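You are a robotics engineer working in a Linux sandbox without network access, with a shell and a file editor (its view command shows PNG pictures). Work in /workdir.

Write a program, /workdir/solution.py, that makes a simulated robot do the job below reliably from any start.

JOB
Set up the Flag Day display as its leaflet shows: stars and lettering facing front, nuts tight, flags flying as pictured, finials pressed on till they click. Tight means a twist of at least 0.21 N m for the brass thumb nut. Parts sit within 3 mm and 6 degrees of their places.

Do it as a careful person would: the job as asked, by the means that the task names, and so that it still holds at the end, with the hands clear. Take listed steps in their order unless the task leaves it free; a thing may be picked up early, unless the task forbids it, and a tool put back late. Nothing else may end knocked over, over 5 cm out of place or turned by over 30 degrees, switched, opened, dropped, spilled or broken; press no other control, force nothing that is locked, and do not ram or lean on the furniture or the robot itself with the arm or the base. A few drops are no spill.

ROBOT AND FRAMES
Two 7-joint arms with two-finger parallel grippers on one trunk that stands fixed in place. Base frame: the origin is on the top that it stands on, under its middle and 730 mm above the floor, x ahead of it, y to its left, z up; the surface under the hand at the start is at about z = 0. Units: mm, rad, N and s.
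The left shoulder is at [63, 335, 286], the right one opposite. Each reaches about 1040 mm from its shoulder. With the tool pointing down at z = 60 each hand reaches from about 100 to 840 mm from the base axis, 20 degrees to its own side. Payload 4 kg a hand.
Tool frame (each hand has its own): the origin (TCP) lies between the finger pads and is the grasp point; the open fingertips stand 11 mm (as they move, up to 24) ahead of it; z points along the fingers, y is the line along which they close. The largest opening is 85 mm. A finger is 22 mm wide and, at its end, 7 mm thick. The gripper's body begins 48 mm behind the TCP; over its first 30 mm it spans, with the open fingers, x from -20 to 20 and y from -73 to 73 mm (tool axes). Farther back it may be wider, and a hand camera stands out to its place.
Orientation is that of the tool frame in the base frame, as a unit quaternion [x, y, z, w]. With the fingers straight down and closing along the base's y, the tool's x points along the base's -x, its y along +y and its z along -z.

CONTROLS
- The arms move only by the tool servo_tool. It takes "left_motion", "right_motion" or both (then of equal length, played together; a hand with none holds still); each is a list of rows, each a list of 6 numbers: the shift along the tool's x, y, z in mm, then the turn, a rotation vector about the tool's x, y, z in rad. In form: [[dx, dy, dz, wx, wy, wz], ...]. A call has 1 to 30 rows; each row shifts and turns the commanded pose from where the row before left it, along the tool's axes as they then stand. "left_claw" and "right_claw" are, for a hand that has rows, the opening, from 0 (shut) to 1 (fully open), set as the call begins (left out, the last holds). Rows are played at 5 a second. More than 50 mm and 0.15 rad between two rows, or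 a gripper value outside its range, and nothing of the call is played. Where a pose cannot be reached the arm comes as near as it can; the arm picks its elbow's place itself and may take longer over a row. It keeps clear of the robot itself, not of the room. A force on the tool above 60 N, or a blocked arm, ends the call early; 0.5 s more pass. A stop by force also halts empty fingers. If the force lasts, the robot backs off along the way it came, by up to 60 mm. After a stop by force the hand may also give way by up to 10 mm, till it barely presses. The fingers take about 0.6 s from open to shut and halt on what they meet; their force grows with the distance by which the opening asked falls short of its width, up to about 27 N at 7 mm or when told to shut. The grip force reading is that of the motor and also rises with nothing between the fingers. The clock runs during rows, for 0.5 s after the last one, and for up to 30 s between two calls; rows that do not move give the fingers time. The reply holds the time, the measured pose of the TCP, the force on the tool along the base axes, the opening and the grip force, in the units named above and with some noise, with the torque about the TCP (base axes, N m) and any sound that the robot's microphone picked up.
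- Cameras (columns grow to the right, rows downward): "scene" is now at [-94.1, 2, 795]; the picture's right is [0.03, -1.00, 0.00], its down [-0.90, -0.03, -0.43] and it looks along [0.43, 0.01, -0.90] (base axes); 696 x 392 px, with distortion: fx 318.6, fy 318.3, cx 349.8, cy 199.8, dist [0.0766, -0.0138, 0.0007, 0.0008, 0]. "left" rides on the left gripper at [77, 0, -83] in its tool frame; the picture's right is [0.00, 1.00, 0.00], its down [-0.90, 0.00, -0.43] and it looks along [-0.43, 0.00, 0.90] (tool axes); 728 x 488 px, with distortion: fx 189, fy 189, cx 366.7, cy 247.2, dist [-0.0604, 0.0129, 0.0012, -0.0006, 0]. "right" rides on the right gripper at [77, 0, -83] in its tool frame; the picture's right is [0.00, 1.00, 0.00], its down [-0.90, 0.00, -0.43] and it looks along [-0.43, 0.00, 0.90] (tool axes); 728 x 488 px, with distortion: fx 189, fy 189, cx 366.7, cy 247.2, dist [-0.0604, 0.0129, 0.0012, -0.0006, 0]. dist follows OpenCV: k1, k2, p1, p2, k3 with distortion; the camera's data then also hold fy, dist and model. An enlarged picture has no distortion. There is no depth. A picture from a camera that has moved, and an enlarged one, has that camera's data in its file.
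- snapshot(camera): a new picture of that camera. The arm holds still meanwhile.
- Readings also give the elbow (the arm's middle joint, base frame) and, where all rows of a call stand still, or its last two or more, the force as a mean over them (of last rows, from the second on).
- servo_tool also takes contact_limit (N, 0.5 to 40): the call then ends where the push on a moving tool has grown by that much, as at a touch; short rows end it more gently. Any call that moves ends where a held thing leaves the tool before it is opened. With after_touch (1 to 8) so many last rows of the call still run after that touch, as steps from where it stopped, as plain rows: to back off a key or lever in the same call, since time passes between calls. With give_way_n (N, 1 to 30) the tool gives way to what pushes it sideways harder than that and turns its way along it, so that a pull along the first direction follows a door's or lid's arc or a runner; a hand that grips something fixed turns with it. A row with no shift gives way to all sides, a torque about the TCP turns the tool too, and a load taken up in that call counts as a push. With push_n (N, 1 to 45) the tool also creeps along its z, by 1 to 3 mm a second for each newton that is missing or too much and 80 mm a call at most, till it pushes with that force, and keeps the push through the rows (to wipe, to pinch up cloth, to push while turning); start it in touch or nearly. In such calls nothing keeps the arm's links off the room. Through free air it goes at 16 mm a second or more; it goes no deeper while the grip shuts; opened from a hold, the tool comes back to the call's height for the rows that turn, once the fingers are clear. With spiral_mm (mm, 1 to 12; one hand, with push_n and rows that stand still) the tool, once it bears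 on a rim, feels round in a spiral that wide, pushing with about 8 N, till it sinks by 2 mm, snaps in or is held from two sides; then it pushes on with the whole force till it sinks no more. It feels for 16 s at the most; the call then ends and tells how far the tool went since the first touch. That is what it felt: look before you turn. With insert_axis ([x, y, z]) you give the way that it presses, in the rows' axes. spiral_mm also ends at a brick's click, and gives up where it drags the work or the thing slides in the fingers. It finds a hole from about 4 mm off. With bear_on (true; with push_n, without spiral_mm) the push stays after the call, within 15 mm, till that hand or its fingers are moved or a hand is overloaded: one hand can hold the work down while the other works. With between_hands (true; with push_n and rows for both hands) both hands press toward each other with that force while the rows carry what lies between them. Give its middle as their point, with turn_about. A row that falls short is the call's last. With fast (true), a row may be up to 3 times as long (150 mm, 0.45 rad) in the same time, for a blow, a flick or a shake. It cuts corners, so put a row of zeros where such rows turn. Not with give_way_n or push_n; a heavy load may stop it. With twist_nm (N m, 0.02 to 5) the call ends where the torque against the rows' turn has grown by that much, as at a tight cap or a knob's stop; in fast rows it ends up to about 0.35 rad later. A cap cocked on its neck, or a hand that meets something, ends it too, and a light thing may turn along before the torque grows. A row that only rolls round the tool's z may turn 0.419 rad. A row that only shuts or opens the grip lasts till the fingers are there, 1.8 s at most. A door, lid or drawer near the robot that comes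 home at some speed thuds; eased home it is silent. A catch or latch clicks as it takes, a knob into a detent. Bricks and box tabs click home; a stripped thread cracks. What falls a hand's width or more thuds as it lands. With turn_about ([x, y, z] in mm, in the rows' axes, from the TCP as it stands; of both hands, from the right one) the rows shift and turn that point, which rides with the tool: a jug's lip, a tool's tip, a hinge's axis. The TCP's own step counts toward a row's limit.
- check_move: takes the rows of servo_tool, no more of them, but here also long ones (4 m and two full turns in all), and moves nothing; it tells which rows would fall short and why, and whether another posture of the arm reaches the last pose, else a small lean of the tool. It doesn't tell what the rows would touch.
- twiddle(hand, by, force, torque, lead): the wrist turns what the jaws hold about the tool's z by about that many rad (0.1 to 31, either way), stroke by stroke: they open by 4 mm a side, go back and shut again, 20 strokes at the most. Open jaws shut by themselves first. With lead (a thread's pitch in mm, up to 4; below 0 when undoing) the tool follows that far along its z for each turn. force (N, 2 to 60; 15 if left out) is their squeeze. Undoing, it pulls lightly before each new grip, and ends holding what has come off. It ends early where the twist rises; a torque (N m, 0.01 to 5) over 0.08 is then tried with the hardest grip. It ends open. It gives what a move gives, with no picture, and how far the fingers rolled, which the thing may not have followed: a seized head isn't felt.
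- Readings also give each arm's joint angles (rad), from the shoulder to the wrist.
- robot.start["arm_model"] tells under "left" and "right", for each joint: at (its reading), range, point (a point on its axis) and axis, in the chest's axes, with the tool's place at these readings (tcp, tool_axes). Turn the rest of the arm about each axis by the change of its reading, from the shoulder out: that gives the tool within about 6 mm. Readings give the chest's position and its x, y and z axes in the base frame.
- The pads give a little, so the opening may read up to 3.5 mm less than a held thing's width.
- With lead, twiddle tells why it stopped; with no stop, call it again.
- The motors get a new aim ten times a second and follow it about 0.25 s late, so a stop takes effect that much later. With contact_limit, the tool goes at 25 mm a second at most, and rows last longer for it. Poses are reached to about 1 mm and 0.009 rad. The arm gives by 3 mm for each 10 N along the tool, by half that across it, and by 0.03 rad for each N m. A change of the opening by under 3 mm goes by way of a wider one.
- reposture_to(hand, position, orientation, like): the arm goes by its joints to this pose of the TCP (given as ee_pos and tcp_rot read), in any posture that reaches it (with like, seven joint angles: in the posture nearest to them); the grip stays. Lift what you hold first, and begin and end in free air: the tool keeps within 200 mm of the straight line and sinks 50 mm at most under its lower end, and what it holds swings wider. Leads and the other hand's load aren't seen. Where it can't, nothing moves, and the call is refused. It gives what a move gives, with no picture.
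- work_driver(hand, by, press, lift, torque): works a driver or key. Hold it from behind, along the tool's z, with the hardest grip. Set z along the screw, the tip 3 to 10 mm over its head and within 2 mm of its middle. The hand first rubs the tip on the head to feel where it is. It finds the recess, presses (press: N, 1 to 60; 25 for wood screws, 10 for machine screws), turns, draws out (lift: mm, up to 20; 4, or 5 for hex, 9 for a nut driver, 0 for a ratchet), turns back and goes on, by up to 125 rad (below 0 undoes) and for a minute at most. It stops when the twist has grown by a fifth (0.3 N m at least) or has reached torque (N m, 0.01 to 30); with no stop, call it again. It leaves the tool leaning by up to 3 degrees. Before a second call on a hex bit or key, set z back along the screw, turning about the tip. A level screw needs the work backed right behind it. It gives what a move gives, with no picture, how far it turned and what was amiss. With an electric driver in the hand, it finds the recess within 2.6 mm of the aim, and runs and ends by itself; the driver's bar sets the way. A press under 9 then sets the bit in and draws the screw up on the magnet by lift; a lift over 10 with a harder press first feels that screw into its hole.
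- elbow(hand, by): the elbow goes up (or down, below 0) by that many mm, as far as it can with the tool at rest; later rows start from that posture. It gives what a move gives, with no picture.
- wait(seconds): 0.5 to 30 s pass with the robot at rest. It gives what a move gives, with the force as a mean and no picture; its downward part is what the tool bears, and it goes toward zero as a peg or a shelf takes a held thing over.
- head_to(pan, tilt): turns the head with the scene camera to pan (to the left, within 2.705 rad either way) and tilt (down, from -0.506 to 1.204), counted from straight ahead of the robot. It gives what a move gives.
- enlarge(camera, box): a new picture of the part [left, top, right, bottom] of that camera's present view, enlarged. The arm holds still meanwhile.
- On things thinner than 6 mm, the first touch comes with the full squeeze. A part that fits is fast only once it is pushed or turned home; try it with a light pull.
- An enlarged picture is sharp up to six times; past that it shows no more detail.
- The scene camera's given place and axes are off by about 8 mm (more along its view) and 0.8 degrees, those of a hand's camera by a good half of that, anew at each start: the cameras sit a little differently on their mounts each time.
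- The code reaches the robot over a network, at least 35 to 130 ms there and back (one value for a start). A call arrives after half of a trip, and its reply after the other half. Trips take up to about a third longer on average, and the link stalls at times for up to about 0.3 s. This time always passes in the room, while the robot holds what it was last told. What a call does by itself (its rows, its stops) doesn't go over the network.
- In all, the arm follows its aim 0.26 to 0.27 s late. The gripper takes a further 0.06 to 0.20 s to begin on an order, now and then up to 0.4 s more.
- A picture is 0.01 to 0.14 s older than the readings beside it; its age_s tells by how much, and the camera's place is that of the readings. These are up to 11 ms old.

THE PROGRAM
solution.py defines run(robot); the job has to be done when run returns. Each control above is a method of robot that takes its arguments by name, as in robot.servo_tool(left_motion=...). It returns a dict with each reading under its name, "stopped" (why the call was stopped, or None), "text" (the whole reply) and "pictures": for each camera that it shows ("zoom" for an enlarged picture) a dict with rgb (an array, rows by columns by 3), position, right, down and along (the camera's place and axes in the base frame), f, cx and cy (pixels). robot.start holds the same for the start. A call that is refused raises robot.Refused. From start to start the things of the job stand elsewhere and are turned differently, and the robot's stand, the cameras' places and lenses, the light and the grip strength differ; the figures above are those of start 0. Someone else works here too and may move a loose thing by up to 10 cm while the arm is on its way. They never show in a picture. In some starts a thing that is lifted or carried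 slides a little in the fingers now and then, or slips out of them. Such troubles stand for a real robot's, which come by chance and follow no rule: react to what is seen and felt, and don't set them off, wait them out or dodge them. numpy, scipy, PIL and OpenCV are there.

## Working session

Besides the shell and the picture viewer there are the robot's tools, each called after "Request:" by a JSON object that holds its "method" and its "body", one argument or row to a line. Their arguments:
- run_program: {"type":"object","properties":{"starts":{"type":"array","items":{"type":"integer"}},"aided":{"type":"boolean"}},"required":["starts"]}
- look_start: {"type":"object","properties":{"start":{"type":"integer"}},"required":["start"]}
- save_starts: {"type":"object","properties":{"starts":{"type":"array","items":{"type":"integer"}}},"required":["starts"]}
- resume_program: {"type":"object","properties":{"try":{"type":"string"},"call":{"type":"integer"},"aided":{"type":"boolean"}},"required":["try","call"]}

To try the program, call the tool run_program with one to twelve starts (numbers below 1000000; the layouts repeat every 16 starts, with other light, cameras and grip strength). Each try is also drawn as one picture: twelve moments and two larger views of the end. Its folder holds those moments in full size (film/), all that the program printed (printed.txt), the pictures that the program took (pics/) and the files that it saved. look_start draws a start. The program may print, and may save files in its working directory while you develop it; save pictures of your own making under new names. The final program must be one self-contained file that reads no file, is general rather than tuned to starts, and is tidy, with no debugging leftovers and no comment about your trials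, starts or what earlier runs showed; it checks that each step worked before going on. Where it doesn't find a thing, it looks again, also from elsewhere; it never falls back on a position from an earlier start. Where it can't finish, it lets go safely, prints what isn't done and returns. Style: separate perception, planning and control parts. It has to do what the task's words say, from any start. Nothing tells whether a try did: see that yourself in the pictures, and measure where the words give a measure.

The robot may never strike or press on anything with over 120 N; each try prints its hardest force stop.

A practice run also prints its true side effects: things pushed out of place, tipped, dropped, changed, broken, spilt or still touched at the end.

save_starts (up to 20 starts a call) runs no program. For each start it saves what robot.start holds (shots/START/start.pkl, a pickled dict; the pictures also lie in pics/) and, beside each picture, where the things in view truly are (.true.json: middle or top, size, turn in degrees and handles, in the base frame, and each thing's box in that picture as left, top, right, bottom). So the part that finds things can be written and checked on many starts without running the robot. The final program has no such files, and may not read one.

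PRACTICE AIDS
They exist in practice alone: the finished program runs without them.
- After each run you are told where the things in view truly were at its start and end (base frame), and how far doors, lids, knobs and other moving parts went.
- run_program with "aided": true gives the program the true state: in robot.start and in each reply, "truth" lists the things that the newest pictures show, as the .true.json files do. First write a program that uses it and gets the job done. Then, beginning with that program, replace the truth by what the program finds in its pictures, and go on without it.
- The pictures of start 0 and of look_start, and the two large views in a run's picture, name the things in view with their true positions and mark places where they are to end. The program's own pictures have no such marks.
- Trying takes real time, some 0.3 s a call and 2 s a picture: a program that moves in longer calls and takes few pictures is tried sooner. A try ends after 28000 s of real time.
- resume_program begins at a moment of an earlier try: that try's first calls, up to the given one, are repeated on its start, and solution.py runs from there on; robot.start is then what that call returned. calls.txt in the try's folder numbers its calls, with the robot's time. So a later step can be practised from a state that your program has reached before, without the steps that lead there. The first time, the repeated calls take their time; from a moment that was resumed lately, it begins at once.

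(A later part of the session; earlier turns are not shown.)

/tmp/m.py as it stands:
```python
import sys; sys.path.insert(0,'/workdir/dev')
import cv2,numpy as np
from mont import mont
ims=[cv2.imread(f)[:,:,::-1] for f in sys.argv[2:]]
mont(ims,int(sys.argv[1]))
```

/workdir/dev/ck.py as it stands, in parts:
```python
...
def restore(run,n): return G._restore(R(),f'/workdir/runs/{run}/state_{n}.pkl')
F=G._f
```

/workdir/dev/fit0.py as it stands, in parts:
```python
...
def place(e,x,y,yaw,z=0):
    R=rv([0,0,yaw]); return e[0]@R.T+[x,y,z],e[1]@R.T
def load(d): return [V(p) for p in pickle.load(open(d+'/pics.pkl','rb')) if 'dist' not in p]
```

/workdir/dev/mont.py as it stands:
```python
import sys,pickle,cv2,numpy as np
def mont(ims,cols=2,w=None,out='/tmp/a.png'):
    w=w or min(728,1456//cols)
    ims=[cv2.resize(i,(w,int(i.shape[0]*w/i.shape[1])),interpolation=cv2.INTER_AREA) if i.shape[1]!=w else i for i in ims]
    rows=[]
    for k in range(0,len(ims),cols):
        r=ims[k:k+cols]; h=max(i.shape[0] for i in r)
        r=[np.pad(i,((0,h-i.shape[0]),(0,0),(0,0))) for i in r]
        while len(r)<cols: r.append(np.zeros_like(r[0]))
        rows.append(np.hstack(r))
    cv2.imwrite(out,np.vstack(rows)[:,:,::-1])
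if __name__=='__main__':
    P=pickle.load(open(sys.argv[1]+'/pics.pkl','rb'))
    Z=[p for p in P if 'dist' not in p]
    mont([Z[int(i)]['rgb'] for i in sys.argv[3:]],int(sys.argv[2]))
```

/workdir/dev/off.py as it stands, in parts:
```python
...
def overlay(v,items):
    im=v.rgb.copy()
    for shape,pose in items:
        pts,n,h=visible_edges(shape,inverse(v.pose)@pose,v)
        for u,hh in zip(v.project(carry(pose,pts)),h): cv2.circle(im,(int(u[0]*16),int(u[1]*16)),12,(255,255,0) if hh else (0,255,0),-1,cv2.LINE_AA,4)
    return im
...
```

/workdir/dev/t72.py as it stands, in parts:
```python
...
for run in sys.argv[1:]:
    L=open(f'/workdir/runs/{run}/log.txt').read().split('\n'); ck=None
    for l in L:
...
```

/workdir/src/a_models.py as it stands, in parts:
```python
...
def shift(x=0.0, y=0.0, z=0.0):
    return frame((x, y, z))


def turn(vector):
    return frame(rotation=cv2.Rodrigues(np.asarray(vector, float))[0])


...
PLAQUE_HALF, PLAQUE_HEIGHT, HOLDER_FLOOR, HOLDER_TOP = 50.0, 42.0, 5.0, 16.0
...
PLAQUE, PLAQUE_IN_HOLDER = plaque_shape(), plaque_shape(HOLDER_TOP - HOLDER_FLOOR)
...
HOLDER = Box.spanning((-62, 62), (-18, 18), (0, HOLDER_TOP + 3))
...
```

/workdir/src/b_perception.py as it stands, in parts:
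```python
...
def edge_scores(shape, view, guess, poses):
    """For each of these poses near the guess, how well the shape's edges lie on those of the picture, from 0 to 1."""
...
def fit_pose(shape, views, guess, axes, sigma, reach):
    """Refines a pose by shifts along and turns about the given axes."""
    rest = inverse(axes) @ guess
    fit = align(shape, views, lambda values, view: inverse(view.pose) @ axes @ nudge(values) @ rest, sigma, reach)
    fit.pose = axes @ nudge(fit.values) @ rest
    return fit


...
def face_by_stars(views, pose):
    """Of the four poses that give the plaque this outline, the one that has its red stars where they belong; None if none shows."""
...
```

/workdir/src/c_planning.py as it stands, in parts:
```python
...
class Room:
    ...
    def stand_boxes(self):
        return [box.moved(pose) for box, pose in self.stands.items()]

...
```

```bash
cd /workdir; cat src/d_control.py; cat dev/tail.py; cat dev/build.sh; cat dev/off.py dev/ck.py dev/exset.py
```

```text
# ======================================================================================
# Control
# ======================================================================================

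STILL = [0.0] * 6


class Link:
    """Calls the robot and keeps its newest readings."""

    def __init__(self, robot):
        self.robot, self.readings = robot, dict(robot.start)
        self.clicks = 0

    def call(self, control, **arguments):
        try:
            reply = getattr(self.robot, control)(**arguments)
        except self.robot.Refused as refusal:
            raise Refusal(f"{control} was refused: {refusal}") from refusal
        self.readings.update(reply)
        self.clicks += any(sound in str(reply.get("heard")) for sound in ("snap", "click"))
        return reply


def stated_pose(picture):
    return from_axes(picture["position"], (picture["right"], picture["down"], picture["along"]))


class Camera:
    def __init__(self, link, name):
        self.link, self.name = link, name
        self.first = link.readings["pictures"][name]
        self.wood = None

    def take(self, pose, points):
        """A picture, enlarged so that it just holds the points if any are given; pose is where the camera is."""
        if points is None:
            return self.link.call("snapshot", camera=self.name)["pictures"][self.name]
        local = carry(inverse(pose), points)
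        rays = np.c_[np.clip(local[:, :2] / np.maximum(local[:, 2:], 1.0), -2, 2), np.ones(len(local))]
        lens = np.array([[self.first["f"], 0, self.first["cx"]], [0, self.first["fy"], self.first["cy"]], [0, 0, 1]])
        pixels = cv2.projectPoints(rays, np.zeros(3), np.zeros(3), lens, np.asarray(self.first["dist"], float))[0][:, 0]
        size = np.array(self.first["rgb"].shape[1::-1])
        low, high = np.clip(pixels.min(axis=0), 0, size), np.clip(pixels.max(axis=0), 0, size)
        span = size * np.clip(((high - low) / size).max(), 1 / 6, 1)
        corner = np.clip((low + high - span) / 2, 0, size - span)
        return self.link.call("enlarge", camera=self.name, box=[int(n) for n in (*corner, *(corner + span))])["pictures"]["zoom"]

    def view(self, picture, pose):
        view = View(picture, pose)
        if self.wood is None:
            self.wood = wood_colour(view)
        view.wood = self.wood
        return view


class Head:
    def __init__(self, link):
        self.link, self.camera = link, Camera(link, "scene")

    def look(self, pan):
        self.link.call("head_to", pan=float(pan), tilt=1.05)
        picture = self.camera.take(None, None)
        return self.camera.view(picture, stated_pose(picture))


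def rows_through(poses):
    """Rows of servo_tool that lead from the first pose through the others."""
    steps = [inverse(a) @ b for a, b in zip(poses, poses[1:])]
    return [[float(value) for value in (*step[:3, 3], *rotation_vector(step))] for step in steps]


def rows_between(start, goal, pace):
    """Rows for the straight way between two poses, at most pace mm each."""
    count = int(np.ceil(max(distance(start, goal) / pace, angle_between(start, goal) / 0.12, 1e-3)))
    return rows_through([blend(start, goal, share) for share in np.linspace(0, 1, count + 1)])


def rolling_rows(angle, sink=0.0, pace=0.41):
    """Rows that roll the tool about its z while it goes along it."""
    count = max(1, int(np.ceil(abs(angle) / pace)))
    return [[0.0, 0.0, float(sink / count), 0.0, 0.0, float(angle / count)]] * count


class Hand:
    """One arm with its gripper and its camera."""

    def __init__(self, link, side):
        self.link, self.side, self.camera = link, side, Camera(link, side)
        self.arm = Arm(side, link.readings["arm_model"][side], from_axes(link.readings["chest position"], link.readings["chest axes"]))
        self.stated_mount = inverse(self.arm.forward(self.posture[None])[0][0]) @ stated_pose(self.camera.first)
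        self.mount, self.calibrated = self.stated_mount, False
        self.aim = self.tool                        # the commanded pose, which rows are counted from
        self.load, self.in_hand = None, None        # the shape that is held, and its pose in the tool frame

    def reading(self, name):
        return np.array(self.link.readings[f"{self.side}_{name}"], float)

    @property
    def tool(self):
        return frame(self.reading("ee_pos"), Rotation.from_quat(self.reading("tcp_rot")).as_matrix())

    @property
    def posture(self):
        return self.reading("joint angles")

    @property
    def opening(self):
        return float(self.reading("gripper_width"))

    @property
    def held(self):
        return self.tool @ self.in_hand

    @property
    def pads(self):
        return carry(self.tool, (fingertip(self.opening) - 8) * Z)

    def bulk(self):
        return carried_bulk(self.load, self.in_hand, self.opening) if self.load else hand_balls(self.opening)

    def load_boxes(self):
        return [box.moved(self.held) for box in self.load.boxes] if self.load else []

    def rightmost(self):
        """The least y of the arm and its hand."""
        centres, radii = self.arm.link_balls(self.posture[None])
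        bulk = self.bulk()
        return min((centres[0, :, 1] - radii).min(), (carry(self.tool, bulk[:, :3])[:, 1] - bulk[:, 3]).min())

    def look(self, points=None, screens=()):
        """A view of the points. The picture's axes tell the tool's turn more finely than its reading does."""
        picture = self.camera.take(self.tool @ self.mount, points)
        tool = frame(self.reading("ee_pos"), (stated_pose(picture) @ inverse(self.stated_mount))[:3, :3])
        view = self.camera.view(picture, tool @ self.mount)
        view.tool, view.screens = tool, [box.moved(tool) for box in hand_boxes(self.opening)] + list(screens)
        return view

    def sees(self, points, across):
        """Whether the camera has the points in a near and free view that is not edge-on to the plane with that normal."""
        camera = self.tool @ self.mount
        local = carry(inverse(camera), points)
        inside = (np.abs(local[:, :2]) < local[:, 2:] * (1.3, 0.9)).all() and local[:, 2].max() < 380
        hidden = any(box.moved(self.tool).hides(camera[:3, 3], points).any() for box in hand_boxes(self.opening))
        return inside and not hidden and abs(unit(camera[:3, 3] - points.mean(axis=0)) @ across) > 0.4

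    def play(self, rows, opening=None, **options):
        """Plays rows and keeps track of the commanded pose. Returns the reply."""
        if opening is not None:
            options[f"{self.side}_claw"] = float(np.clip(opening / FULL_OPENING, 0, 1))
        reply = self.link.call("servo_tool", **{f"{self.side}_motion": rows}, **options)
        backwards = -unit(np.array(rows[0][:3]))        # a stop also undoes the pressing that went before the call
        line = [self.aim @ frame(length * backwards) for length in np.linspace(8, 0, 81)]
        for row in rows:
            line += [line[-1] @ nudge(np.multiply(row, share)) for share in np.linspace(0.1, 1, 10)]
        if "push_n" in options or "give_way_n" in options or "twist_nm" in options and reply["stopped"]:
            self.aim = self.tool
        elif reply["stopped"]:
            self.aim = min(line, key=lambda pose: distance(pose, self.tool) + 100 * angle_between(pose, self.tool))
        else:
            self.aim = line[-1]
        if reply["stopped"] and not options.keys() & {"contact_limit", "push_n", "twist_nm"}:
            raise Setback(f"the {self.side} arm was stopped: {reply['stopped']}")
        return reply

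    def follow(self, poses, pace=30.0):
        """Goes straight from one of the poses to the next."""
        rows = [row for start, goal in zip([self.aim, *poses], poses) for row in rows_between(start, goal, pace)] + [STILL]
        for first in range(0, len(rows), 30):
            self.play(rows[first:first + 30])
        if distance(self.tool, poses[-1]) > 12 or angle_between(self.tool, poses[-1]) > 0.15:
            self.aim = self.tool
            raise Setback(f"the {self.side} arm fell short of its goal")

    def glide(self, goal, pace=30.0):
        self.follow([goal], pace)

    def feel_towards(self, goal, force, pace=5.0, **options):
        """Goes straight towards the pose till it is there or meets that force. Returns the reply."""
        rows = rows_between(self.aim, goal, max(pace, distance(self.aim, goal) / 28))
        return self.play(rows + [STILL], contact_limit=force, **options)

    def press_towards(self, goal, force):
        """Creeps towards the pose till that force is met. Returns whether something held the tool back."""
        return bool(self.feel_towards(goal, force, 0.8)["stopped"]) or distance(self.tool, self.aim) > 2.5

    def move_by(self, way, pace=12.0):
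        self.glide(frame(way) @ self.aim, pace)

    def swing(self, posture, splits=3):
        """Goes by the joints to the posture; where that is refused, in shorter pieces, and by rows at last.
        Rows leave the elbow to the arm, so they are kept to a short piece."""
        tool = self.arm.forward(posture[None])[0][0]
        try:
            reply = self.link.call("reposture_to", hand=self.side, position=tool[:3, 3].tolist(), like=posture.tolist(),
                                   orientation=Rotation.from_matrix(tool[:3, :3]).as_quat().tolist())
        except Refusal:
            if not splits:
                return self.follow(self.arm.forward(np.linspace(self.posture, posture, 4)[1:])[0], 40.0)
            self.swing((self.posture + posture) / 2, splits - 1)
            return self.swing(posture, splits - 1)
        self.aim = tool
        if reply["stopped"] or distance(self.tool, tool) > 12:
            self.aim = self.tool
            raise Setback(f"the {self.side} arm did not get across: {reply['stopped']}")

    def travel(self, goal, posture, boxes):
        """Takes the tool, with what it holds, around the boxes to the pose."""
        if np.abs(posture - self.posture).max() < 0.12 and distance(self.tool, goal) < 25:
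            return self.glide(goal)
        route = plan_route(self.arm, self.tool, self.posture, goal, posture, self.bulk(), boxes)
        out = self.arm.forward(route[:1])[0][0]
        if distance(self.tool, out) > 5:
            self.glide(out)
        for stop in route[1:]:
            self.swing(stop)
        if distance(self.aim, goal) > 2:
            self.glide(goal)

    def set_fingers(self, opening):
        if abs(opening - self.opening) > 1.5:
            self.play([STILL] * 2, opening)

    def squeeze(self):
        self.play([STILL] * 3, 0.0)

    def holds(self, width):
        return width - 4.5 < self.opening < width + 2.5


# ---------------- development only ----------------
import warnings as _w; _w.filterwarnings('ignore', message='Gimbal')
import os as _os, pickle as _pickle, time as _time, traceback as _tb, sys as _sys
_LOG = open('log.txt', 'w', buffering=1); _N = [0, 0]; _T0 = _time.time()
def _f(a):
    if isinstance(a, Fit): return 'fit[sup %.2f/%.2f n %d v %s mr %s sd %s]' % (a.support, a.weakest, a.count, np.round(a.values[:3], 2), np.round(a.values[3:6] * 1e3, 1), np.round(a.spread[:3], 2))
    if isinstance(a, np.ndarray) and a.shape == (4, 4): return '<%.2f %.2f %.2f | %.2f %.2f %.2f>' % (*a[:3, 3], *(Rotation.from_matrix(a[:3, :3]).as_euler('xyz') / DEG))
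    if isinstance(a, np.ndarray): return str(np.round(a, 2).tolist())
    if isinstance(a, (float, np.floating)): return '%.2f' % a
    return str(a)
def trace(*a, show=None):
    tag = ''
    if show:
        v, shape, pose = show; im = v.rgb.copy()
        pts, n, h = visible_edges(shape, inverse(v.pose) @ pose, v)
        for u, hh in zip(v.project(carry(pose, pts)), h): cv2.circle(im, (int(u[0] * 16), int(u[1] * 16)), 12, (255, 255, 0) if hh else (0, 255, 0), -1, cv2.LINE_AA, 4)
        _N[1] += 1; tag = ' @o%03d' % _N[1]; cv2.imwrite('o%03d.jpg' % _N[1], im[:, :, ::-1], [1, 90])
    _LOG.write('* ' + ' '.join(_f(x) for x in a) + tag + '\n')
def true_state(job, step):
    t = job.link.readings.get('truth'); key = step.shape.name.split()[0]
    if t:
        for x in (t['things'] if isinstance(t, dict) else t):
            if key in x['name'] and ('flag' in x['name']) == ('flag' in step.shape.name or key == 'plaque') and np.linalg.norm(np.array(x['centre']) - step.goal()[:3, 3]) < 140: _LOG.write('  truth %s\n' % {k: v for k, v in x.items() if k != 'box'})
_SHAPES = {s.name: s for s in [FOOT, PLINTH, ARCH, NUT, FINIAL, LEAFLET, PLAQUE, *FLAGS.values()]}
_SHAPES['in holder'] = PLAQUE_IN_HOLDER; _JOB = []
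_init = Job.__init__
def _init2(self, robot): _init(self, robot); _JOB[:] = [self]
Job.__init__ = _init2
def _name(s): return s and next(k for k, v in _SHAPES.items() if v is s)
def _state(job):
    P = job.place; steps = [job.foot] + [s for st in job.stages for s in st]; T = P.room.things()
    ix = lambda t: T.index(t) if t in T else None
    return dict(things=[(t.shape.name, t.pose, t.certainty, _name(t.outline)) for t in T], steps={s.name: ix(s.thing) for s in steps},
                room={k: [ix(t) for t in getattr(P.room, k)] for k in ('leaflets', 'loose', 'mounted')},
                stands={'rack' if b is RACK else 'holder': p for b, p in P.room.stands.items()}, searches=P.searches, limit=P.room.right_limit, hand=P.hand.side, wood=P.head.camera.wood,
                hands={s: (h.stated_mount, h.mount, h.calibrated, h.camera.wood, h.load and h.load.name, h.in_hand, h.aim) for s, h in P.hands.items()},
                readings={k: v for k, v in P.link.readings.items() if k != 'pictures'}, start=P.link.robot.first, last=job.last_spot,
                source=job.handling and job.handling.source and job.handling.source.pose)
def checkpoint(place, step=None, **extra):
    _pickle.dump((_state(_JOB[0]), step and step.name, extra), open('state_%d.pkl' % _N[0], 'wb')); _LOG.write('# checkpoint %d\n' % _N[0])
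def _restore(robot, path):
    S, stepname, extra = _pickle.load(open(path, 'rb')); now = robot.start; robot.start = robot.first = S['start']
    job = Job(robot); P = job.place; P.link.readings.update(S['readings']); P.link.readings.update({k: v for k, v in now.items() if k != 'pictures'})
    T = [Thing(_SHAPES[t[0]], t[1], t[2], _SHAPES.get(t[3]) if len(t) > 3 else None) for t in S['things']]; P.room.foot = T[0]
    for k, v in S['room'].items(): setattr(P.room, k, [T[i] for i in v])
    steps = {s.name: s for s in [job.foot] + [s for st in job.stages for s in st]}
    for n, i in S['steps'].items(): steps[n].thing = None if i is None else T[i]
    if isinstance(S['stands'], dict): P.room.stands = {RACK if k == 'rack' else HOLDER: p for k, p in S['stands'].items()}; P.searches = S['searches']
    else: P.room.stands = {k: p @ inverse(k.pose) for p, h in S['stands'][2:] for k in (RACK, HOLDER) if np.allclose(h, k.half)}
    P.room.right_limit = S['limit']; P.hand = P.hands[S['hand']]; P.head.camera.wood = S['wood']; job.last_spot = S.get('last')
    for s, (sm, m, c, w, l, ih, aim) in S['hands'].items():
        h = P.hands[s]; h.aim = aim; h.stated_mount, h.mount, h.calibrated, h.camera.wood, h.load, h.in_hand = sm, m, c, w, l and _SHAPES[l], ih
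    if stepname:
        H = job.handling = Handling(P, steps[stepname]); H.like = extra.get('like'); H.way_out = H.goal()[:3, 2]
        if S.get('source') is not None: H.source = Thing(H.shape, S['source'])
    return job
def _short(l):
    for a, b in (('np.float64', ''), (" hand): the force on the tool changed by as much as was asked; the commanded pose now lies on the row's line, as far along as the tool got", ') TOUCH'), ('stopped=stopped in ', ''), ("'camera': ", ''), ("'contact_limit'", 'lim'), ("'right_claw'", 'claw'), ("'left_claw'", 'claw'), (', ', ' '), ('[0.0 0.0 0.0]', '0')): l = l.replace(a, b)
    return l
class _Spy:
    def __init__(s, r): s.r, s.start, s.first, s.Refused = r, r.start, r.start, r.Refused
    def __getattr__(s, name):
        def call(**k):
            side = k.get('hand') or ('left' if 'left_motion' in k else 'right'); rows = k.get(side + '_motion')
            a = {x: (round(y, 2) if isinstance(y, float) else y) for x, y in k.items() if 'motion' not in x and x not in ('position', 'orientation', 'like', 'hand')}
            try: r = getattr(s.r, name)(**k)
            except s.Refused as e: _LOG.write('REFUSED %s %s from %s to %s at %s %s\n' % (name, side, _f(_JOB[0].place.hands[side].posture), _f(np.array(k.get('like', 0))), _f(np.array(k.get('position', 0))), e)); raise
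            _N[0] += 1; line = '%d %s %s' % (_N[0], name[:5], a or '')
            if rows: line += ' %dr%s' % (len(rows), _f(np.sum(rows, axis=0)[:3]))
            if side + '_ee_pos' in r and name not in ('head_to',):
                line += ' %s t%.0f p%s F%s w%s g%.0f' % (side[0], r['clock'], r[side + '_ee_pos'], r[side + '_force'], r[side + '_gripper_width'], r[side + '_grasp_force'])
                if 'like' in k: line += ' dq%.2f' % np.abs(np.array(k['like']) - r[side + '_joint angles']).max()
                known = tuple(x + ':' for x in r)
                line += ' ' + ' | '.join(l for l in r['text'].split('\n') if l.strip() and not l.startswith(known))
                line += ''.join(' %s=%s' % (x, r[x]) for x in r if r[x] is not None and 'joints allow' not in x and not x.startswith('stopped in') and x not in ('text', 'pictures', 'clock', 'truth') and not x.startswith(('left_', 'right_', 'chest', 'head ')))
            _LOG.write(_short(line) + '\n'); return r
        return call
_look = Hand.look
def _keep(self, *a, **k):
    v = _look(self, *a, **k)
    _pickle.dump(dict(png=cv2.imencode('.png', v.rgb)[1], pose=v.pose, f=v.f, centre=v.centre, wood=v.wood, tool=v.tool, opening=self.opening, in_hand=self.in_hand,
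                      screens=[(type(b).__name__, b.pose, b.half) for b in v.screens]), open('v%d.pkl' % _N[0], 'wb')); return v
Hand.look = _keep
_fetch = Handling.fetch; DROP = {}
def _fetch_and_drop(self, plan):
    _fetch(self, plan)
    if 'truth' in self.place.link.robot.first and self.step.name in DROP:
        up, tip = DROP.pop(self.step.name); h = self.hand; trace('TEST DROP', up, tip)
        h.glide(shift(z=up) @ h.aim @ turn(tip * Y)); h.play([STILL] * 2, self.step.width + 6); h.squeeze()
    if 'truth' in self.place.link.robot.first and self.step.name in SHIFT:
        dx, dy, a = SHIFT.pop(self.step.name); trace('TEST SHIFT', self.room.foot.pose); self.room.move_foot(shift(dx, dy) @ self.room.foot.pose @ turn(a * Z))
SHIFT = {}; DROPS = {}
Handling.fetch = _fetch_and_drop
_run = run
def run(robot):
    spy = _Spy(robot)
    t = robot.start.get('truth')
    for x in ((t['things'] if isinstance(t, dict) else t) if t else []):
        for k, v in DROPS.items():
            if 'foot' in x['name'] and np.linalg.norm(np.array(x['centre'][:2]) - k) < 4: DROP.update(v)
    try:
        if RESUME:
            _N[0] = int(RESUME.split('_')[-1][:-4]); experiment(_restore(spy, RESUME))
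        else: _run(spy)
    except Exception: _LOG.write(_tb.format_exc()); print(_tb.format_exc()[-600:])
    _LOG.write('END real %.0f s\n' % (_time.time() - _T0))
def experiment(job):
    if job.handling: H = job.handling; H.measure_grip(); H.insert(); H.let_go(); H.inspect(); job.handling = None
    job.do_all()
RESUME = None
#!/bin/bash
# build.sh [state.pkl [experiment.py]]
cd /workdir; cat src/[a-e]_*.py dev/tail.py > solution.py
[ -n "$1" ] && echo "RESUME = '/workdir/runs/$1'" >> solution.py
[ -n "$2" ] && cat dev/$2 >> solution.py
python3 -m py_compile solution.py && echo built
import sys,pickle,glob,time,types
G=types.ModuleType('G'); sys.modules['G']=G
exec(compile(''.join(open(f).read() for f in sorted(glob.glob('/workdir/src/[a-e]_*.py'))),'src','exec'),G.__dict__)
from G import *
from mont import mont
np.set_printoptions(precision=2,suppress=True,linewidth=200)
def overlay(v,items):
    im=v.rgb.copy()
    for shape,pose in items:
        pts,n,h=visible_edges(shape,inverse(v.pose)@pose,v)
        for u,hh in zip(v.project(carry(pose,pts)),h): cv2.circle(im,(int(u[0]*16),int(u[1]*16)),12,(255,255,0) if hh else (0,255,0),-1,cv2.LINE_AA,4)
    return im
def show(T): return '(%.2f %.2f %.2f yaw %.2f tilt %.2f)'%(*T[:3,3],heading(T)/DEG,np.arccos(min(1,abs(T[2,2])))/DEG)
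G.trace=lambda *a,**k: None
G.checkpoint=G.trace
def load(run,n):
    d=pickle.load(open(f'/workdir/runs/{run}/v{n}.pkl','rb'))
    v=View(dict(rgb=cv2.imdecode(d['png'],1),f=d['f'],cx=d['centre'][0],cy=d['centre'][1]),d['pose']); v.wood,v.tool,v.opening,v.in_hand=d['wood'],d['tool'],d['opening'],d['in_hand']
    v.screens=[getattr(G,k)(p,h) for k,p,h in d['screens']]; return v
import json
def pic(path):
    d=json.load(open(path+'.json')); d['rgb']=cv2.imread(path+'.png')[:,:,::-1]; return d
from off import *
import os
_cwd=os.getcwd(); os.makedirs('/tmp/ck',exist_ok=True); os.chdir('/tmp/ck')
exec(compile(open('/workdir/dev/tail.py').read(),'tail','exec'),G.__dict__); os.chdir(_cwd)
G.trace=lambda *a,**k: None
G.checkpoint=G.trace
class R: start={}; Refused=Exception
def restore(run,n): return G._restore(R(),f'/workdir/runs/{run}/state_{n}.pkl')
F=G._f
from off import *
import re,os
from cases import pose_of
def examined(prefixes,kind):
    out=[]
    for d in sorted(d for p in prefixes for d in glob.glob(f'/workdir/runs/{p}_*')):
        run=d.split('/')[-1]; ns=[]; ck=None; seen=None
        for l in open(d+'/log.txt'):
            if m:=re.match(r"(\d+) enlar",l): ns.append(int(m[1]))
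            elif m:=re.match(r'# checkpoint (\d+)',l): ck=int(m[1])
            elif m:=re.match(r'\* seen \w+ <(.*?)>',l): seen=pose_of(m[1])
            elif m:=re.match(r'\* examined (\w+) <(.*?)> fit\[sup ([\d.]+)',l):
                if m[1]==kind: out.append(types.SimpleNamespace(run=run,ns=ns[-2:],ck=ck,pose=pose_of(m[2]),sup=float(m[3]),seen=seen,over=ns[-3]))
    return out
if __name__=='__main__':
    ims=[]; done={}
    for e in examined(['040'],'plaque'):
        if abs(e.pose[1,3]+30)<130 and e.pose[0,3]>320 and e.run not in done and e.run[9:] in ('0','3','4','10','11','8'):
            done[e.run]=1; print(e.run,e.ns,show(e.pose))
            for n in e.ns:
                v=load(e.run,n); ims+=[v.rgb,np.repeat((v.likeness('white')*255).astype(np.uint8)[...,None],3,2)]
    mont(ims,4)
```

```bash
cd /workdir/runs/050_start146; grep -n '^\*\|^#' log.txt | sed -n '/checkpoint 185/,$p' | head -40 | cut -c1-220; sed -n '/^185 /,/^203 /p' log.txt | cut -c1-200; python3 /tmp/m.py 3 o018.jpg o019.jpg o020.jpg o021.jpg o022.jpg o023.jpg; ls film
```

```text
294:# checkpoint 185
295:* plan plaque right 1.04 <-50.17 0.00 55.08 | 180.00 30.00 180.00> <307.39 -69.38 5.80 | 0.00 0.00 -87.40>
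299:* pick plaque <470.41 -27.42 5.00 | 0.00 0.00 -97.93> fit[sup 0.88/0.00 n 127 v [0.28 0.65 0.  ] mr [ 0.  0. -4.] sd [0.03 0.1  0.  ]] @o019
304:* setback while seating: the right arm was stopped: stopped in row 1 (right hand): the held thing left the tool; the commanded pose is now the measured one
305:* SETBACK the right arm was stopped: stopped in row 1 (right hand): the held thing left the tool; the commanded pose is now the measured one
308:# checkpoint 194
312:* seen plaque <470.10 -25.49 5.00 | 0.00 0.00 81.97> fit[sup 1.00/1.00 n 60 v [0.16 0.   0.  ] mr [  0.    0.  -35.4] sd [0.14 0.61 0.  ]]
318:* examined plaque <471.49 -18.11 7.57 | -4.17 -2.79 84.63> fit[sup 0.66/0.51 n 126 v [ 3.09 -0.57  2.49] mr [ 42.8 -76.3 -33.2] sd [0.11 0.15 0.06]] @o020
319:* examined @o021
320:* stars 0.03
321:* SETBACK the part for the plaque cannot be got at
322:# checkpoint 202
325:* seen plaque <471.98 -22.45 5.00 | 0.00 0.00 79.82> fit[sup 0.74/0.43 n 39 v [0.61 1.46 0.  ] mr [  0.   0. -73.] sd [0.15 0.44 0.  ]]
331:* examined plaque <471.27 -17.78 7.90 | -3.87 -2.66 84.77> fit[sup 0.65/0.00 n 126 v [ 3.28 -0.19  2.83] mr [ 41.1 -70.8 -32.1] sd [0.11 0.17 0.06]] @o022
332:* examined @o023
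333:* stars 0.03
334:* SETBACK the part for the plaque cannot be got at
335:# checkpoint 209
338:* seen plaque <472.33 -23.08 5.00 | 0.00 0.00 79.79> fit[sup 0.66/0.36 n 57 v [0.41 1.63 0.  ] mr [  0.    0.  -73.5] sd [0.09 0.26 0.  ]]
344:* examined plaque <470.54 -17.19 8.08 | -2.96 -3.07 84.48> fit[sup 0.69/0.53 n 135 v [3.1  0.12 3.03] mr [ 49.4 -55.6 -36.4] sd [0.1  0.14 0.06]] @o024
345:* examined @o025
346:* stars 0.03
347:* SETBACK the part for the plaque cannot be got at
348:# checkpoint 216
353:* seen plaque <470.51 -23.48 5.00 | 0.00 0.00 82.23> fit[sup 0.85/0.67 n 40 v [-1.19  1.41  0.  ] mr [  0.    0.  -30.9] sd [0.22 0.59 0.  ]]
360:* examined plaque <474.66 -25.04 5.00 | 0.00 0.00 76.59> fit[sup 0.50/0.14 n 118 v [-0.17  0.02  0.  ] mr [0.  0.  1.2] sd [0.03 0.08 0.  ]] @o026
361:* examined @o027
364:* seen plaque <471.00 -23.06 5.00 | 0.00 0.00 81.43> fit[sup 0.97/1.00 n 67 v [0.08 2.68 0.  ] mr [  0.    0.  -44.8] sd [0.18 1.   0.  ]]
370:* examined plaque <470.82 -17.85 8.37 | -2.93 -3.46 84.20> fit[sup 0.69/0.57 n 133 v [ 3.17 -0.68  3.31] mr [ 56.  -55.9 -40.6] sd [0.09 0.14 0.06]] @o028
371:* examined @o029
372:* stars 0.03
373:* SETBACK the part for the plaque cannot be got at
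374:# checkpoint 233
377:* seen plaque <471.88 -23.29 5.00 | 0.00 0.00 80.20> fit[sup 0.95/0.50 n 52 v [0.52 0.91 0.  ] mr [  0.    0.  -66.3] sd [0.21 0.48 0.  ]]
383:* examined plaque <471.11 -17.59 7.91 | -3.69 -2.76 84.66> fit[sup 0.67/0.53 n 128 v [ 3.16 -0.32  2.84] mr [ 43.1 -67.9 -33. ] sd [0.1  0.13 0.06]] @o030
384:* examined @o031
385:* stars 0.03
386:* SETBACK the part for the plaque cannot be got at
387:# checkpoint 240
390:* seen plaque <472.66 -22.50 5.00 | 0.00 0.00 79.18> fit[sup 0.77/0.53 n 36 v [1.52 0.48 0.  ] mr [  0.    0.  -84.2] sd [0.23 0.61 0.  ]]
185 enlar {'right' 'box': [307 204 429 285]}
* inspect right nut <363.78 -164.92 43.80 | 0.00 0.00 -147.40> fit[sup 0.90/0.77 n 107 v [0.13 0.55 0.11] mr [  -3.    -1.9 -184.4] sd [0.2  0.09 0.41]] @o018
# checkpoint 185
* plan plaque right 1.04 <-50.17 0.00 55.08 | 180.00 30.00 180.00> <307.39 -69.38 5.80 | 0.00 0.00 -87.40>
186 servo {claw: 0.21} 2r0 r t415 p[363.8 -165.0 124.6] F[0.4 -0.3 0.7] w18.5 g0 
187 repos  r t419 p[476.8 22.3 114.6] F[1.1 0.1 -0.3] w18.5 g0 dq0.01 
188 enlar {'right' 'box': [285 168 454 281]}
* pick plaque <470.41 -27.42 5.00 | 0.00 0.00 -97.93> fit[sup 0.88/0.00 n 127 v [0.28 0.65 0.  ] mr [ 0.  0. -4.] sd [0.03 0.1  0.  ]] @o019
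189 servo {lim: 6.0} 12r[28.07 0.41 47.29] r t422 p[477.6 23.8 59.7] F[-0.4 -0.6 0.1] w18.5 g0 
190 servo {claw: 0.0} 3r0 r t424 p[477.6 23.9 59.7] F[0.7 -0.5 -0.3] w6.1 g33 
191 servo  6r[-20.0 0.0 -34.64] r t425 p[477.2 23.2 100.4] F[0.0 -0.3 -0.1] w0.0 g25 
192 servo  4r[-29.9 -0.7 -52.38] r t426 p[477.1 22.9 99.9] F[0.6 -0.4 -0.3] w0.0 g25  row 1 (right hand): the held thing left the tool; the commanded pose is now the measured one
* setback while seating: the right arm was stopped: stopped in row 1 (right hand): the held thing left the tool; the commanded pose is now the measured one
* SETBACK the right arm was stopped: stopped in row 1 (right hand): the held thing left the tool; the commanded pose is now the measured one
193 servo {claw: 0.13} 2r0 r t428 p[477.2 23.2 100.6] F[-0.7 -0.1 0.3] w10.9 g0 
194 servo {lim: 10.0} 9r[-20.0 0.0 -34.64] r t430 p[477.4 22.9 140.3] F[-0.4 1.0 1.0] w10.9 g0 
# checkpoint 194
195 servo {claw: 1.0} 2r0 r t432 p[477.5 23.0 140.4] F[0.3 0.2 -0.4] w84.8 g0 
196 repos  r t442 p[504.9 70.6 246.8] F[-0.6 0.6 0.1] w84.8 g0 dq0.01 
197 enlar {'right' 'box': [145 0 570 284]}
* seen plaque <470.10 -25.49 5.00 | 0.00 0.00 81.97> fit[sup 1.00/1.00 n 60 v [0.16 0.   0.  ] mr [  0.    0.  -35.4] sd [0.14 0.61 0.  ]]
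198 repos  r t455 p[432.8 39.2 199.8] F[-0.1 -0.1 0.3] w84.8 g0 dq0.02 
199 enlar {'right' 'box': [294 114 450 218]}
200 servo  2r[-18.79 0.04 -22.81] r t456 p[432.5 39.2 229.7] F[0.4 0.3 0.8] w84.8 g0 
201 repos  r t462 p[507.4 -90.8 200.5] F[-1.2 0.7 0.8] w84.8 g0 dq0.01 
202 enlar {'right' 'box': [295 114 450 218]}
* examined plaque <471.49 -18.11 7.57 | -4.17 -2.79 84.63> fit[sup 0.66/0.51 n 126 v [ 3.09 -0.57  2.49] mr [ 42.8 -76.3 -33.2] sd [0.11 0.15 0.06]] @o020
* examined @o021
* stars 0.03
* SETBACK the part for the plaque cannot be got at
# checkpoint 202
203 repos  r t495 p[319.8 -20.4 247.3] F[0.3 0.9 0.5] w84.8 g0 dq0.01 
00_0s.png
01_44s.png
02_68s.png
03_108s.png
04_137s.png
05_194s.png
06_248s.png
07_352s.png
08_442s.png
09_733s.png
10_895s.png
11_1059s.png
```

View /tmp/a.png

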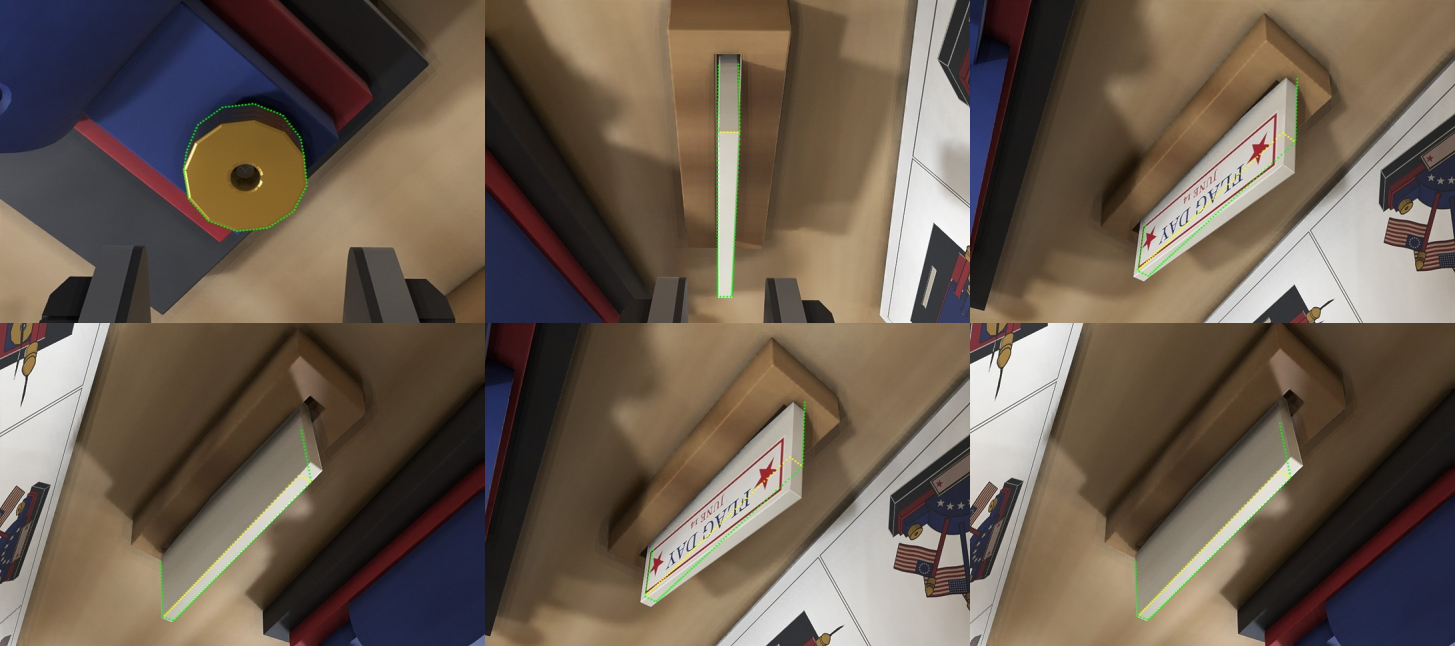

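```bash
cd /workdir/runs; cat > /tmp/slips.py <<'E'
import glob,re,os
for d in sorted(glob.glob('/workdir/runs/0*_start*')):
    run=d.split('/')[-1]
    if not os.path.exists(d+'/log.txt') or int(run[:3])<26: continue
    L=open(d+'/log.txt').read().split('\n'); name=None; held=False; calls=[]; test=False
    for l in L:
        if l.startswith('* plan'): name=' '.join(l.split('<')[0].split()[2:-2]); held=False; calls=[]; test=False
        if 'TEST DROP' in l: test=True
        m=re.match(r'(\d+) (\w+) (.*?) [lr] t(\d+) p\[(.*?)\] F\[.*?\] w([\d.]+) g(\d+)',l)
        if not m or not name: continue
        w=float(m[6])
        if not held and 'claw: 0.0' in m[3] and w>3: held=True; t0=int(m[4]); p0=[float(x) for x in m[5].split()]; calls=[]; continue
        if held:
            calls.append(m[2])
            if 'claw' in m[3] and 'claw: 0.0' not in m[3]: held=False; name=None; continue
            if (w<1.5 or 'left the tool' in l) and not test:
                p=[float(x) for x in m[5].split()]
                print(run,name,'call',m[1],len(calls),m[2],'dt',int(m[4])-t0,'d',[round(a-b) for a,b in zip(p,p0)],'left' if 'left the tool' in l else ''); held=False; name=None
E
python3 /tmp/slips.py
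```

```text
030_start1 arch call 51 2 servo dt 4 d [0, 2, 72] left
031_start15 plaque call 225 1 servo dt 2 d [0, 1, 42] left
035_start101 plaque call 252 2 servo dt 4 d [0, 0, 70] 
035_start102 arch call 71 2 servo dt 4 d [2, -1, 74] left
035_start103 arch call 55 3 repos dt 6 d [195, -236, 84] left
035_start103 right nut call 180 1 servo dt 1 d [-1, 0, 14] 
035_start104 arch call 55 2 servo dt 4 d [0, -1, 47] left
035_start105 finial of the left blue flag call 692 3 repos dt 9 d [-39, -10, 100] left
035_start105 finial of the left blue flag call 733 21 servo dt 54 d [203, 68, 232] left
039_start117 arch call 65 3 repos dt 5 d [34, -181, 90] left
039_start120 right red flag call 302 1 servo dt 2 d [0, -1, 38] left
039_start124 right nut call 140 2 servo dt 3 d [1, -2, 75] 
040_start1 left nut call 436 3 repos dt 5 d [-36, 33, 48] left
040_start10 left nut call 288 3 repos dt 5 d [-81, -128, 103] left
040_start4 left nut call 192 3 repos dt 9 d [11, 95, 205] left
040_start4 left nut call 232 3 repos dt 5 d [46, -22, 68] left
040_start9 arch call 95 3 repos dt 6 d [104, -139, 85] left
040_start9 right nut call 181 2 servo dt 4 d [1, 0, 75] left
041_start127 left nut call 92 2 servo dt 2 d [0, -1, 44] 
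041_start135 finial of the left red flag call 439 3 repos dt 12 d [-166, -182, 308] left
050_start140 left blue flag call 261 1 servo dt 2 d [1, -1, 40] left
050_start143 right nut call 155 2 servo dt 4 d [2, 0, 114] 
050_start146 plaque call 191 1 servo dt 1 d [0, -1, 41] 
```

```bash
cd /workdir/dev; cat > t80.py <<'E'
from ck import *
run='050_start146'; job=restore(run,194); room=job.place.room
print(F(room.stands[HOLDER]))
for ns in ((199,202),):
    views=[load(run,n) for n in ns]
    for v in views: v.screens+=room.stand_boxes()
    home=room.stands[HOLDER]@shift(z=HOLDER_FLOOR)
    best=None
    for sense,out in product((1,-1),(2,10,20)):
        tilt=np.arctan2(HOLDER_TOP-HOLDER_FLOOR,2*PLAQUE_HALF-out)
        h=home@shift(sense*(out-PLAQUE_HALF))@turn(-sense*tilt*Y)@shift(sense*PLAQUE_HALF)
        t=time.time(); f=fit_pose(PLAQUE,views,h,h,(5,1,3,0.03,0.05,0.02),5); print(sense,out,F(h),F(f.pose),F(f),'%.2f'%(time.time()-t))
        if best is None or f.score>best.score: best=f
    print(face_by_stars(views,best.pose))
    mont([overlay(v,[(PLAQUE,best.pose)]) for v in views],2)
E
python3 t80.py
```

```text
<470.41 -27.42 0.00 | 0.00 0.00 -97.93>
1 2 <470.18 -29.09 10.58 | 0.00 -6.40 -97.93> <471.71 -20.30 10.34 | 2.15 5.34 -97.03> fit[sup 0.58/0.07 n 115 v [-8.89  0.31  0.75] mr [ 37.5 205.2  12. ] sd [0.14 0.23 0.06]] 0.10
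1 10 <469.08 -36.96 11.07 | 0.00 -6.97 -97.93> <470.00 -30.54 8.51 | 2.43 3.12 -95.56> fit[sup 0.51/0.00 n 99 v [-6.74  0.03 -1.75] mr [ 43.6 176.9  37.7] sd [0.17 0.3  0.07]] 0.18
1 20 <467.72 -46.77 11.81 | 0.00 -7.83 -97.93> <466.90 -44.86 9.71 | 0.84 1.97 -98.41> fit[sup 0.20/0.00 n 42 v [-2.05 -1.07 -1.84] mr [ 14.2 171.   -9.6] sd [0.2  0.42 0.08]] 0.08
-1 2 <470.64 -25.75 10.58 | 0.00 6.40 -97.93> <472.23 -21.44 9.98 | 3.21 6.62 -97.81> fit[sup 0.48/0.36 n 95 v [-4.39  0.98 -1.1 ] mr [55.8  3.7  2. ] sd [0.13 0.2  0.05]] 0.07
-1 10 <471.74 -17.88 11.07 | 0.00 6.97 -97.93> <472.22 -21.43 9.98 | 3.19 6.62 -97.81> fit[sup 0.49/0.38 n 96 v [ 3.55  0.96 -0.66] mr [55.4 -6.   2.2] sd [0.13 0.2  0.05]] 0.07
-1 20 <473.11 -8.07 11.81 | 0.00 7.83 -97.93> <474.16 -8.70 12.20 | 2.77 7.67 -98.49> fit[sup 0.40/0.00 n 85 v [0.42 1.13 0.45] mr [49.6 -3.1 -9.5] sd [0.14 0.33 0.05]] 0.07
[[ -0.12   0.99  -0.05 471.71]
 [ -0.99  -0.13  -0.09 -20.3 ]
 [ -0.09   0.04   0.99  10.34]
 [  0.     0.     0.     1.  ]]
```

View /tmp/a.png

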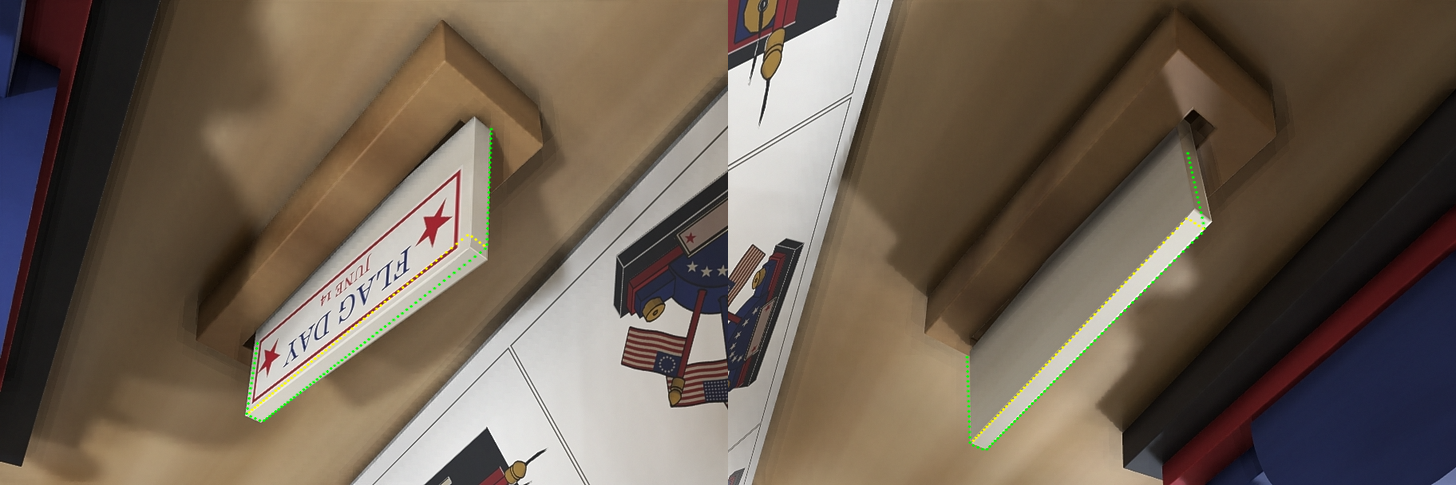

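```bash
cd /workdir/dev; cat > t80.py <<'E'
from ck import *
run='050_start146'; job=restore(run,194); room=job.place.room
import re
log=open(f'/workdir/runs/{run}/log.txt').read().split('\n'); ns=[]; pairs=[]
for l in log:
    if m:=re.match(r'(\d+) enlar',l): ns.append(int(m[1]))
    if l.startswith('* examined plaque'): pairs.append(ns[-2:])
ims=[]
for ns in pairs[:7]:
    views=[load(run,n) for n in ns]
    for v in views: v.screens+=room.stand_boxes()
    home=room.stands[HOLDER]@shift(z=HOLDER_FLOOR)
    t=time.time(); cands=[]
    for sense in (1,-1):
        outs=np.arange(0,45,0.4)
        poses=np.array([home@shift(sense*(o-PLAQUE_HALF))@turn(-sense*np.arctan2(HOLDER_TOP-HOLDER_FLOOR+dz,2*PLAQUE_HALF-o)*Y)@shift(sense*PLAQUE_HALF) for o in outs for dz in (-1,0,1,2,3)])
        s=sum(edge_scores(PLAQUE,v,poses[2],poses) for v in views)
        h=poses[s.argmax()]; print(sense,outs[s.argmax()//5],s.argmax()%5,'%.2f'%s.max(),end=' ')
        f=fit_pose(PLAQUE,views,h,h,(1,0.5,1,0.01,0.01,0.005),1); cands.append(f); print(F(f.pose),F(f))
    best=max(cands,key=lambda f:f.score); print(face_by_stars(views,best.pose) is not None,'%.1f'%(time.time()-t))
    if len(ims)<4: ims+=[overlay(v,[(PLAQUE,best.pose)]) for v in views]
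mont(ims,2)
E
python3 t80.py
```

```text
1 1.2000000000000002 3 0.53 <470.24 -27.41 11.80 | 0.79 -6.80 -97.68> fit[sup 0.22/0.18 n 46 v [-0.72 -0.17  0.37] mr [14.3 12.1  4.3] sd [0.16 0.23 0.09]]
-1 6.4 2 1.29 <470.72 -20.21 11.78 | -0.34 6.65 -97.84> fit[sup 0.88/0.70 n 182 v [-1.24 -0.69  0.27] mr [ -6.1 -11.5   1.6] sd [0.11 0.19 0.05]]
True 0.3
1 1.2000000000000002 2 0.49 <470.37 -27.20 11.38 | 0.73 -6.10 -97.77> fit[sup 0.25/0.17 n 52 v [-1.   -0.07  0.47] mr [13.1 14.5  2.8] sd [0.18 0.22 0.09]]
-1 6.4 2 1.34 <471.00 -20.42 11.77 | 0.20 6.87 -97.99> fit[sup 0.84/0.35 n 176 v [-1.07 -0.38  0.28] mr [ 3.6 -7.6 -0.9] sd [0.1  0.15 0.05]]
True 0.2
1 1.2000000000000002 2 0.50 <470.25 -27.25 11.98 | 0.60 -6.42 -97.78> fit[sup 0.24/0.15 n 51 v [-0.86 -0.18  1.06] mr [10.7  8.8  2.6] sd [0.17 0.22 0.09]]
-1 6.800000000000001 2 1.13 <470.93 -19.96 12.16 | 0.06 6.85 -97.98> fit[sup 0.81/0.46 n 170 v [-1.16 -0.52  0.63] mr [ 1.2 -8.4 -0.8] sd [0.1  0.15 0.05]]
True 0.4
1 1.2000000000000002 0 0.44 <470.31 -27.68 10.12 | 0.13 -4.99 -97.86> fit[sup 0.23/0.15 n 57 v [-0.66 -0.06  0.15] mr [ 2.4 13.8  1.1] sd [0.13 0.22 0.08]]
-1 6.0 1 1.37 <471.24 -21.38 11.06 | 1.05 6.76 -97.94> fit[sup 0.97/0.85 n 240 v [-0.46 -0.01  0.2 ] mr [18.4  1.5 -0.3] sd [0.05 0.17 0.04]]
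True 0.3
1 0.8 3 0.51 <470.17 -27.19 11.97 | 0.85 -6.62 -97.83> fit[sup 0.25/0.23 n 52 v [-0.51 -0.27  0.54] mr [15.  14.7  1.7] sd [0.17 0.23 0.09]]
-1 6.4 2 1.27 <471.01 -20.21 12.04 | 0.13 6.86 -98.01> fit[sup 0.84/0.24 n 175 v [-1.31 -0.4   0.52] mr [ 2.4 -7.7 -1.3] sd [0.1  0.15 0.05]]
True 0.2
1 1.6 3 0.51 <470.20 -27.73 12.13 | 0.62 -6.44 -97.98> fit[sup 0.23/0.19 n 47 v [-0.75 -0.16  0.68] mr [10.8 18.9 -0.9] sd [0.19 0.25 0.1 ]]
-1 6.4 2 1.23 <470.88 -21.92 11.75 | 0.31 6.81 -97.94> fit[sup 0.77/0.07 n 159 v [ 0.43 -0.3   0.45] mr [ 5.5 -8.7 -0.1] sd [0.1  0.16 0.05]]
True 0.2
1 1.2000000000000002 3 0.49 <470.13 -26.97 11.97 | 0.74 -6.73 -97.70> fit[sup 0.22/0.17 n 46 v [-1.11 -0.34  0.6 ] mr [13.4 13.3  4. ] sd [0.18 0.23 0.09]]
-1 6.800000000000001 2 1.07 <470.93 -19.85 12.19 | 0.14 6.85 -97.99> fit[sup 0.82/0.46 n 173 v [-1.27 -0.53  0.64] mr [ 2.5 -8.4 -1.1] sd [0.1  0.15 0.05]]
True 0.2
```

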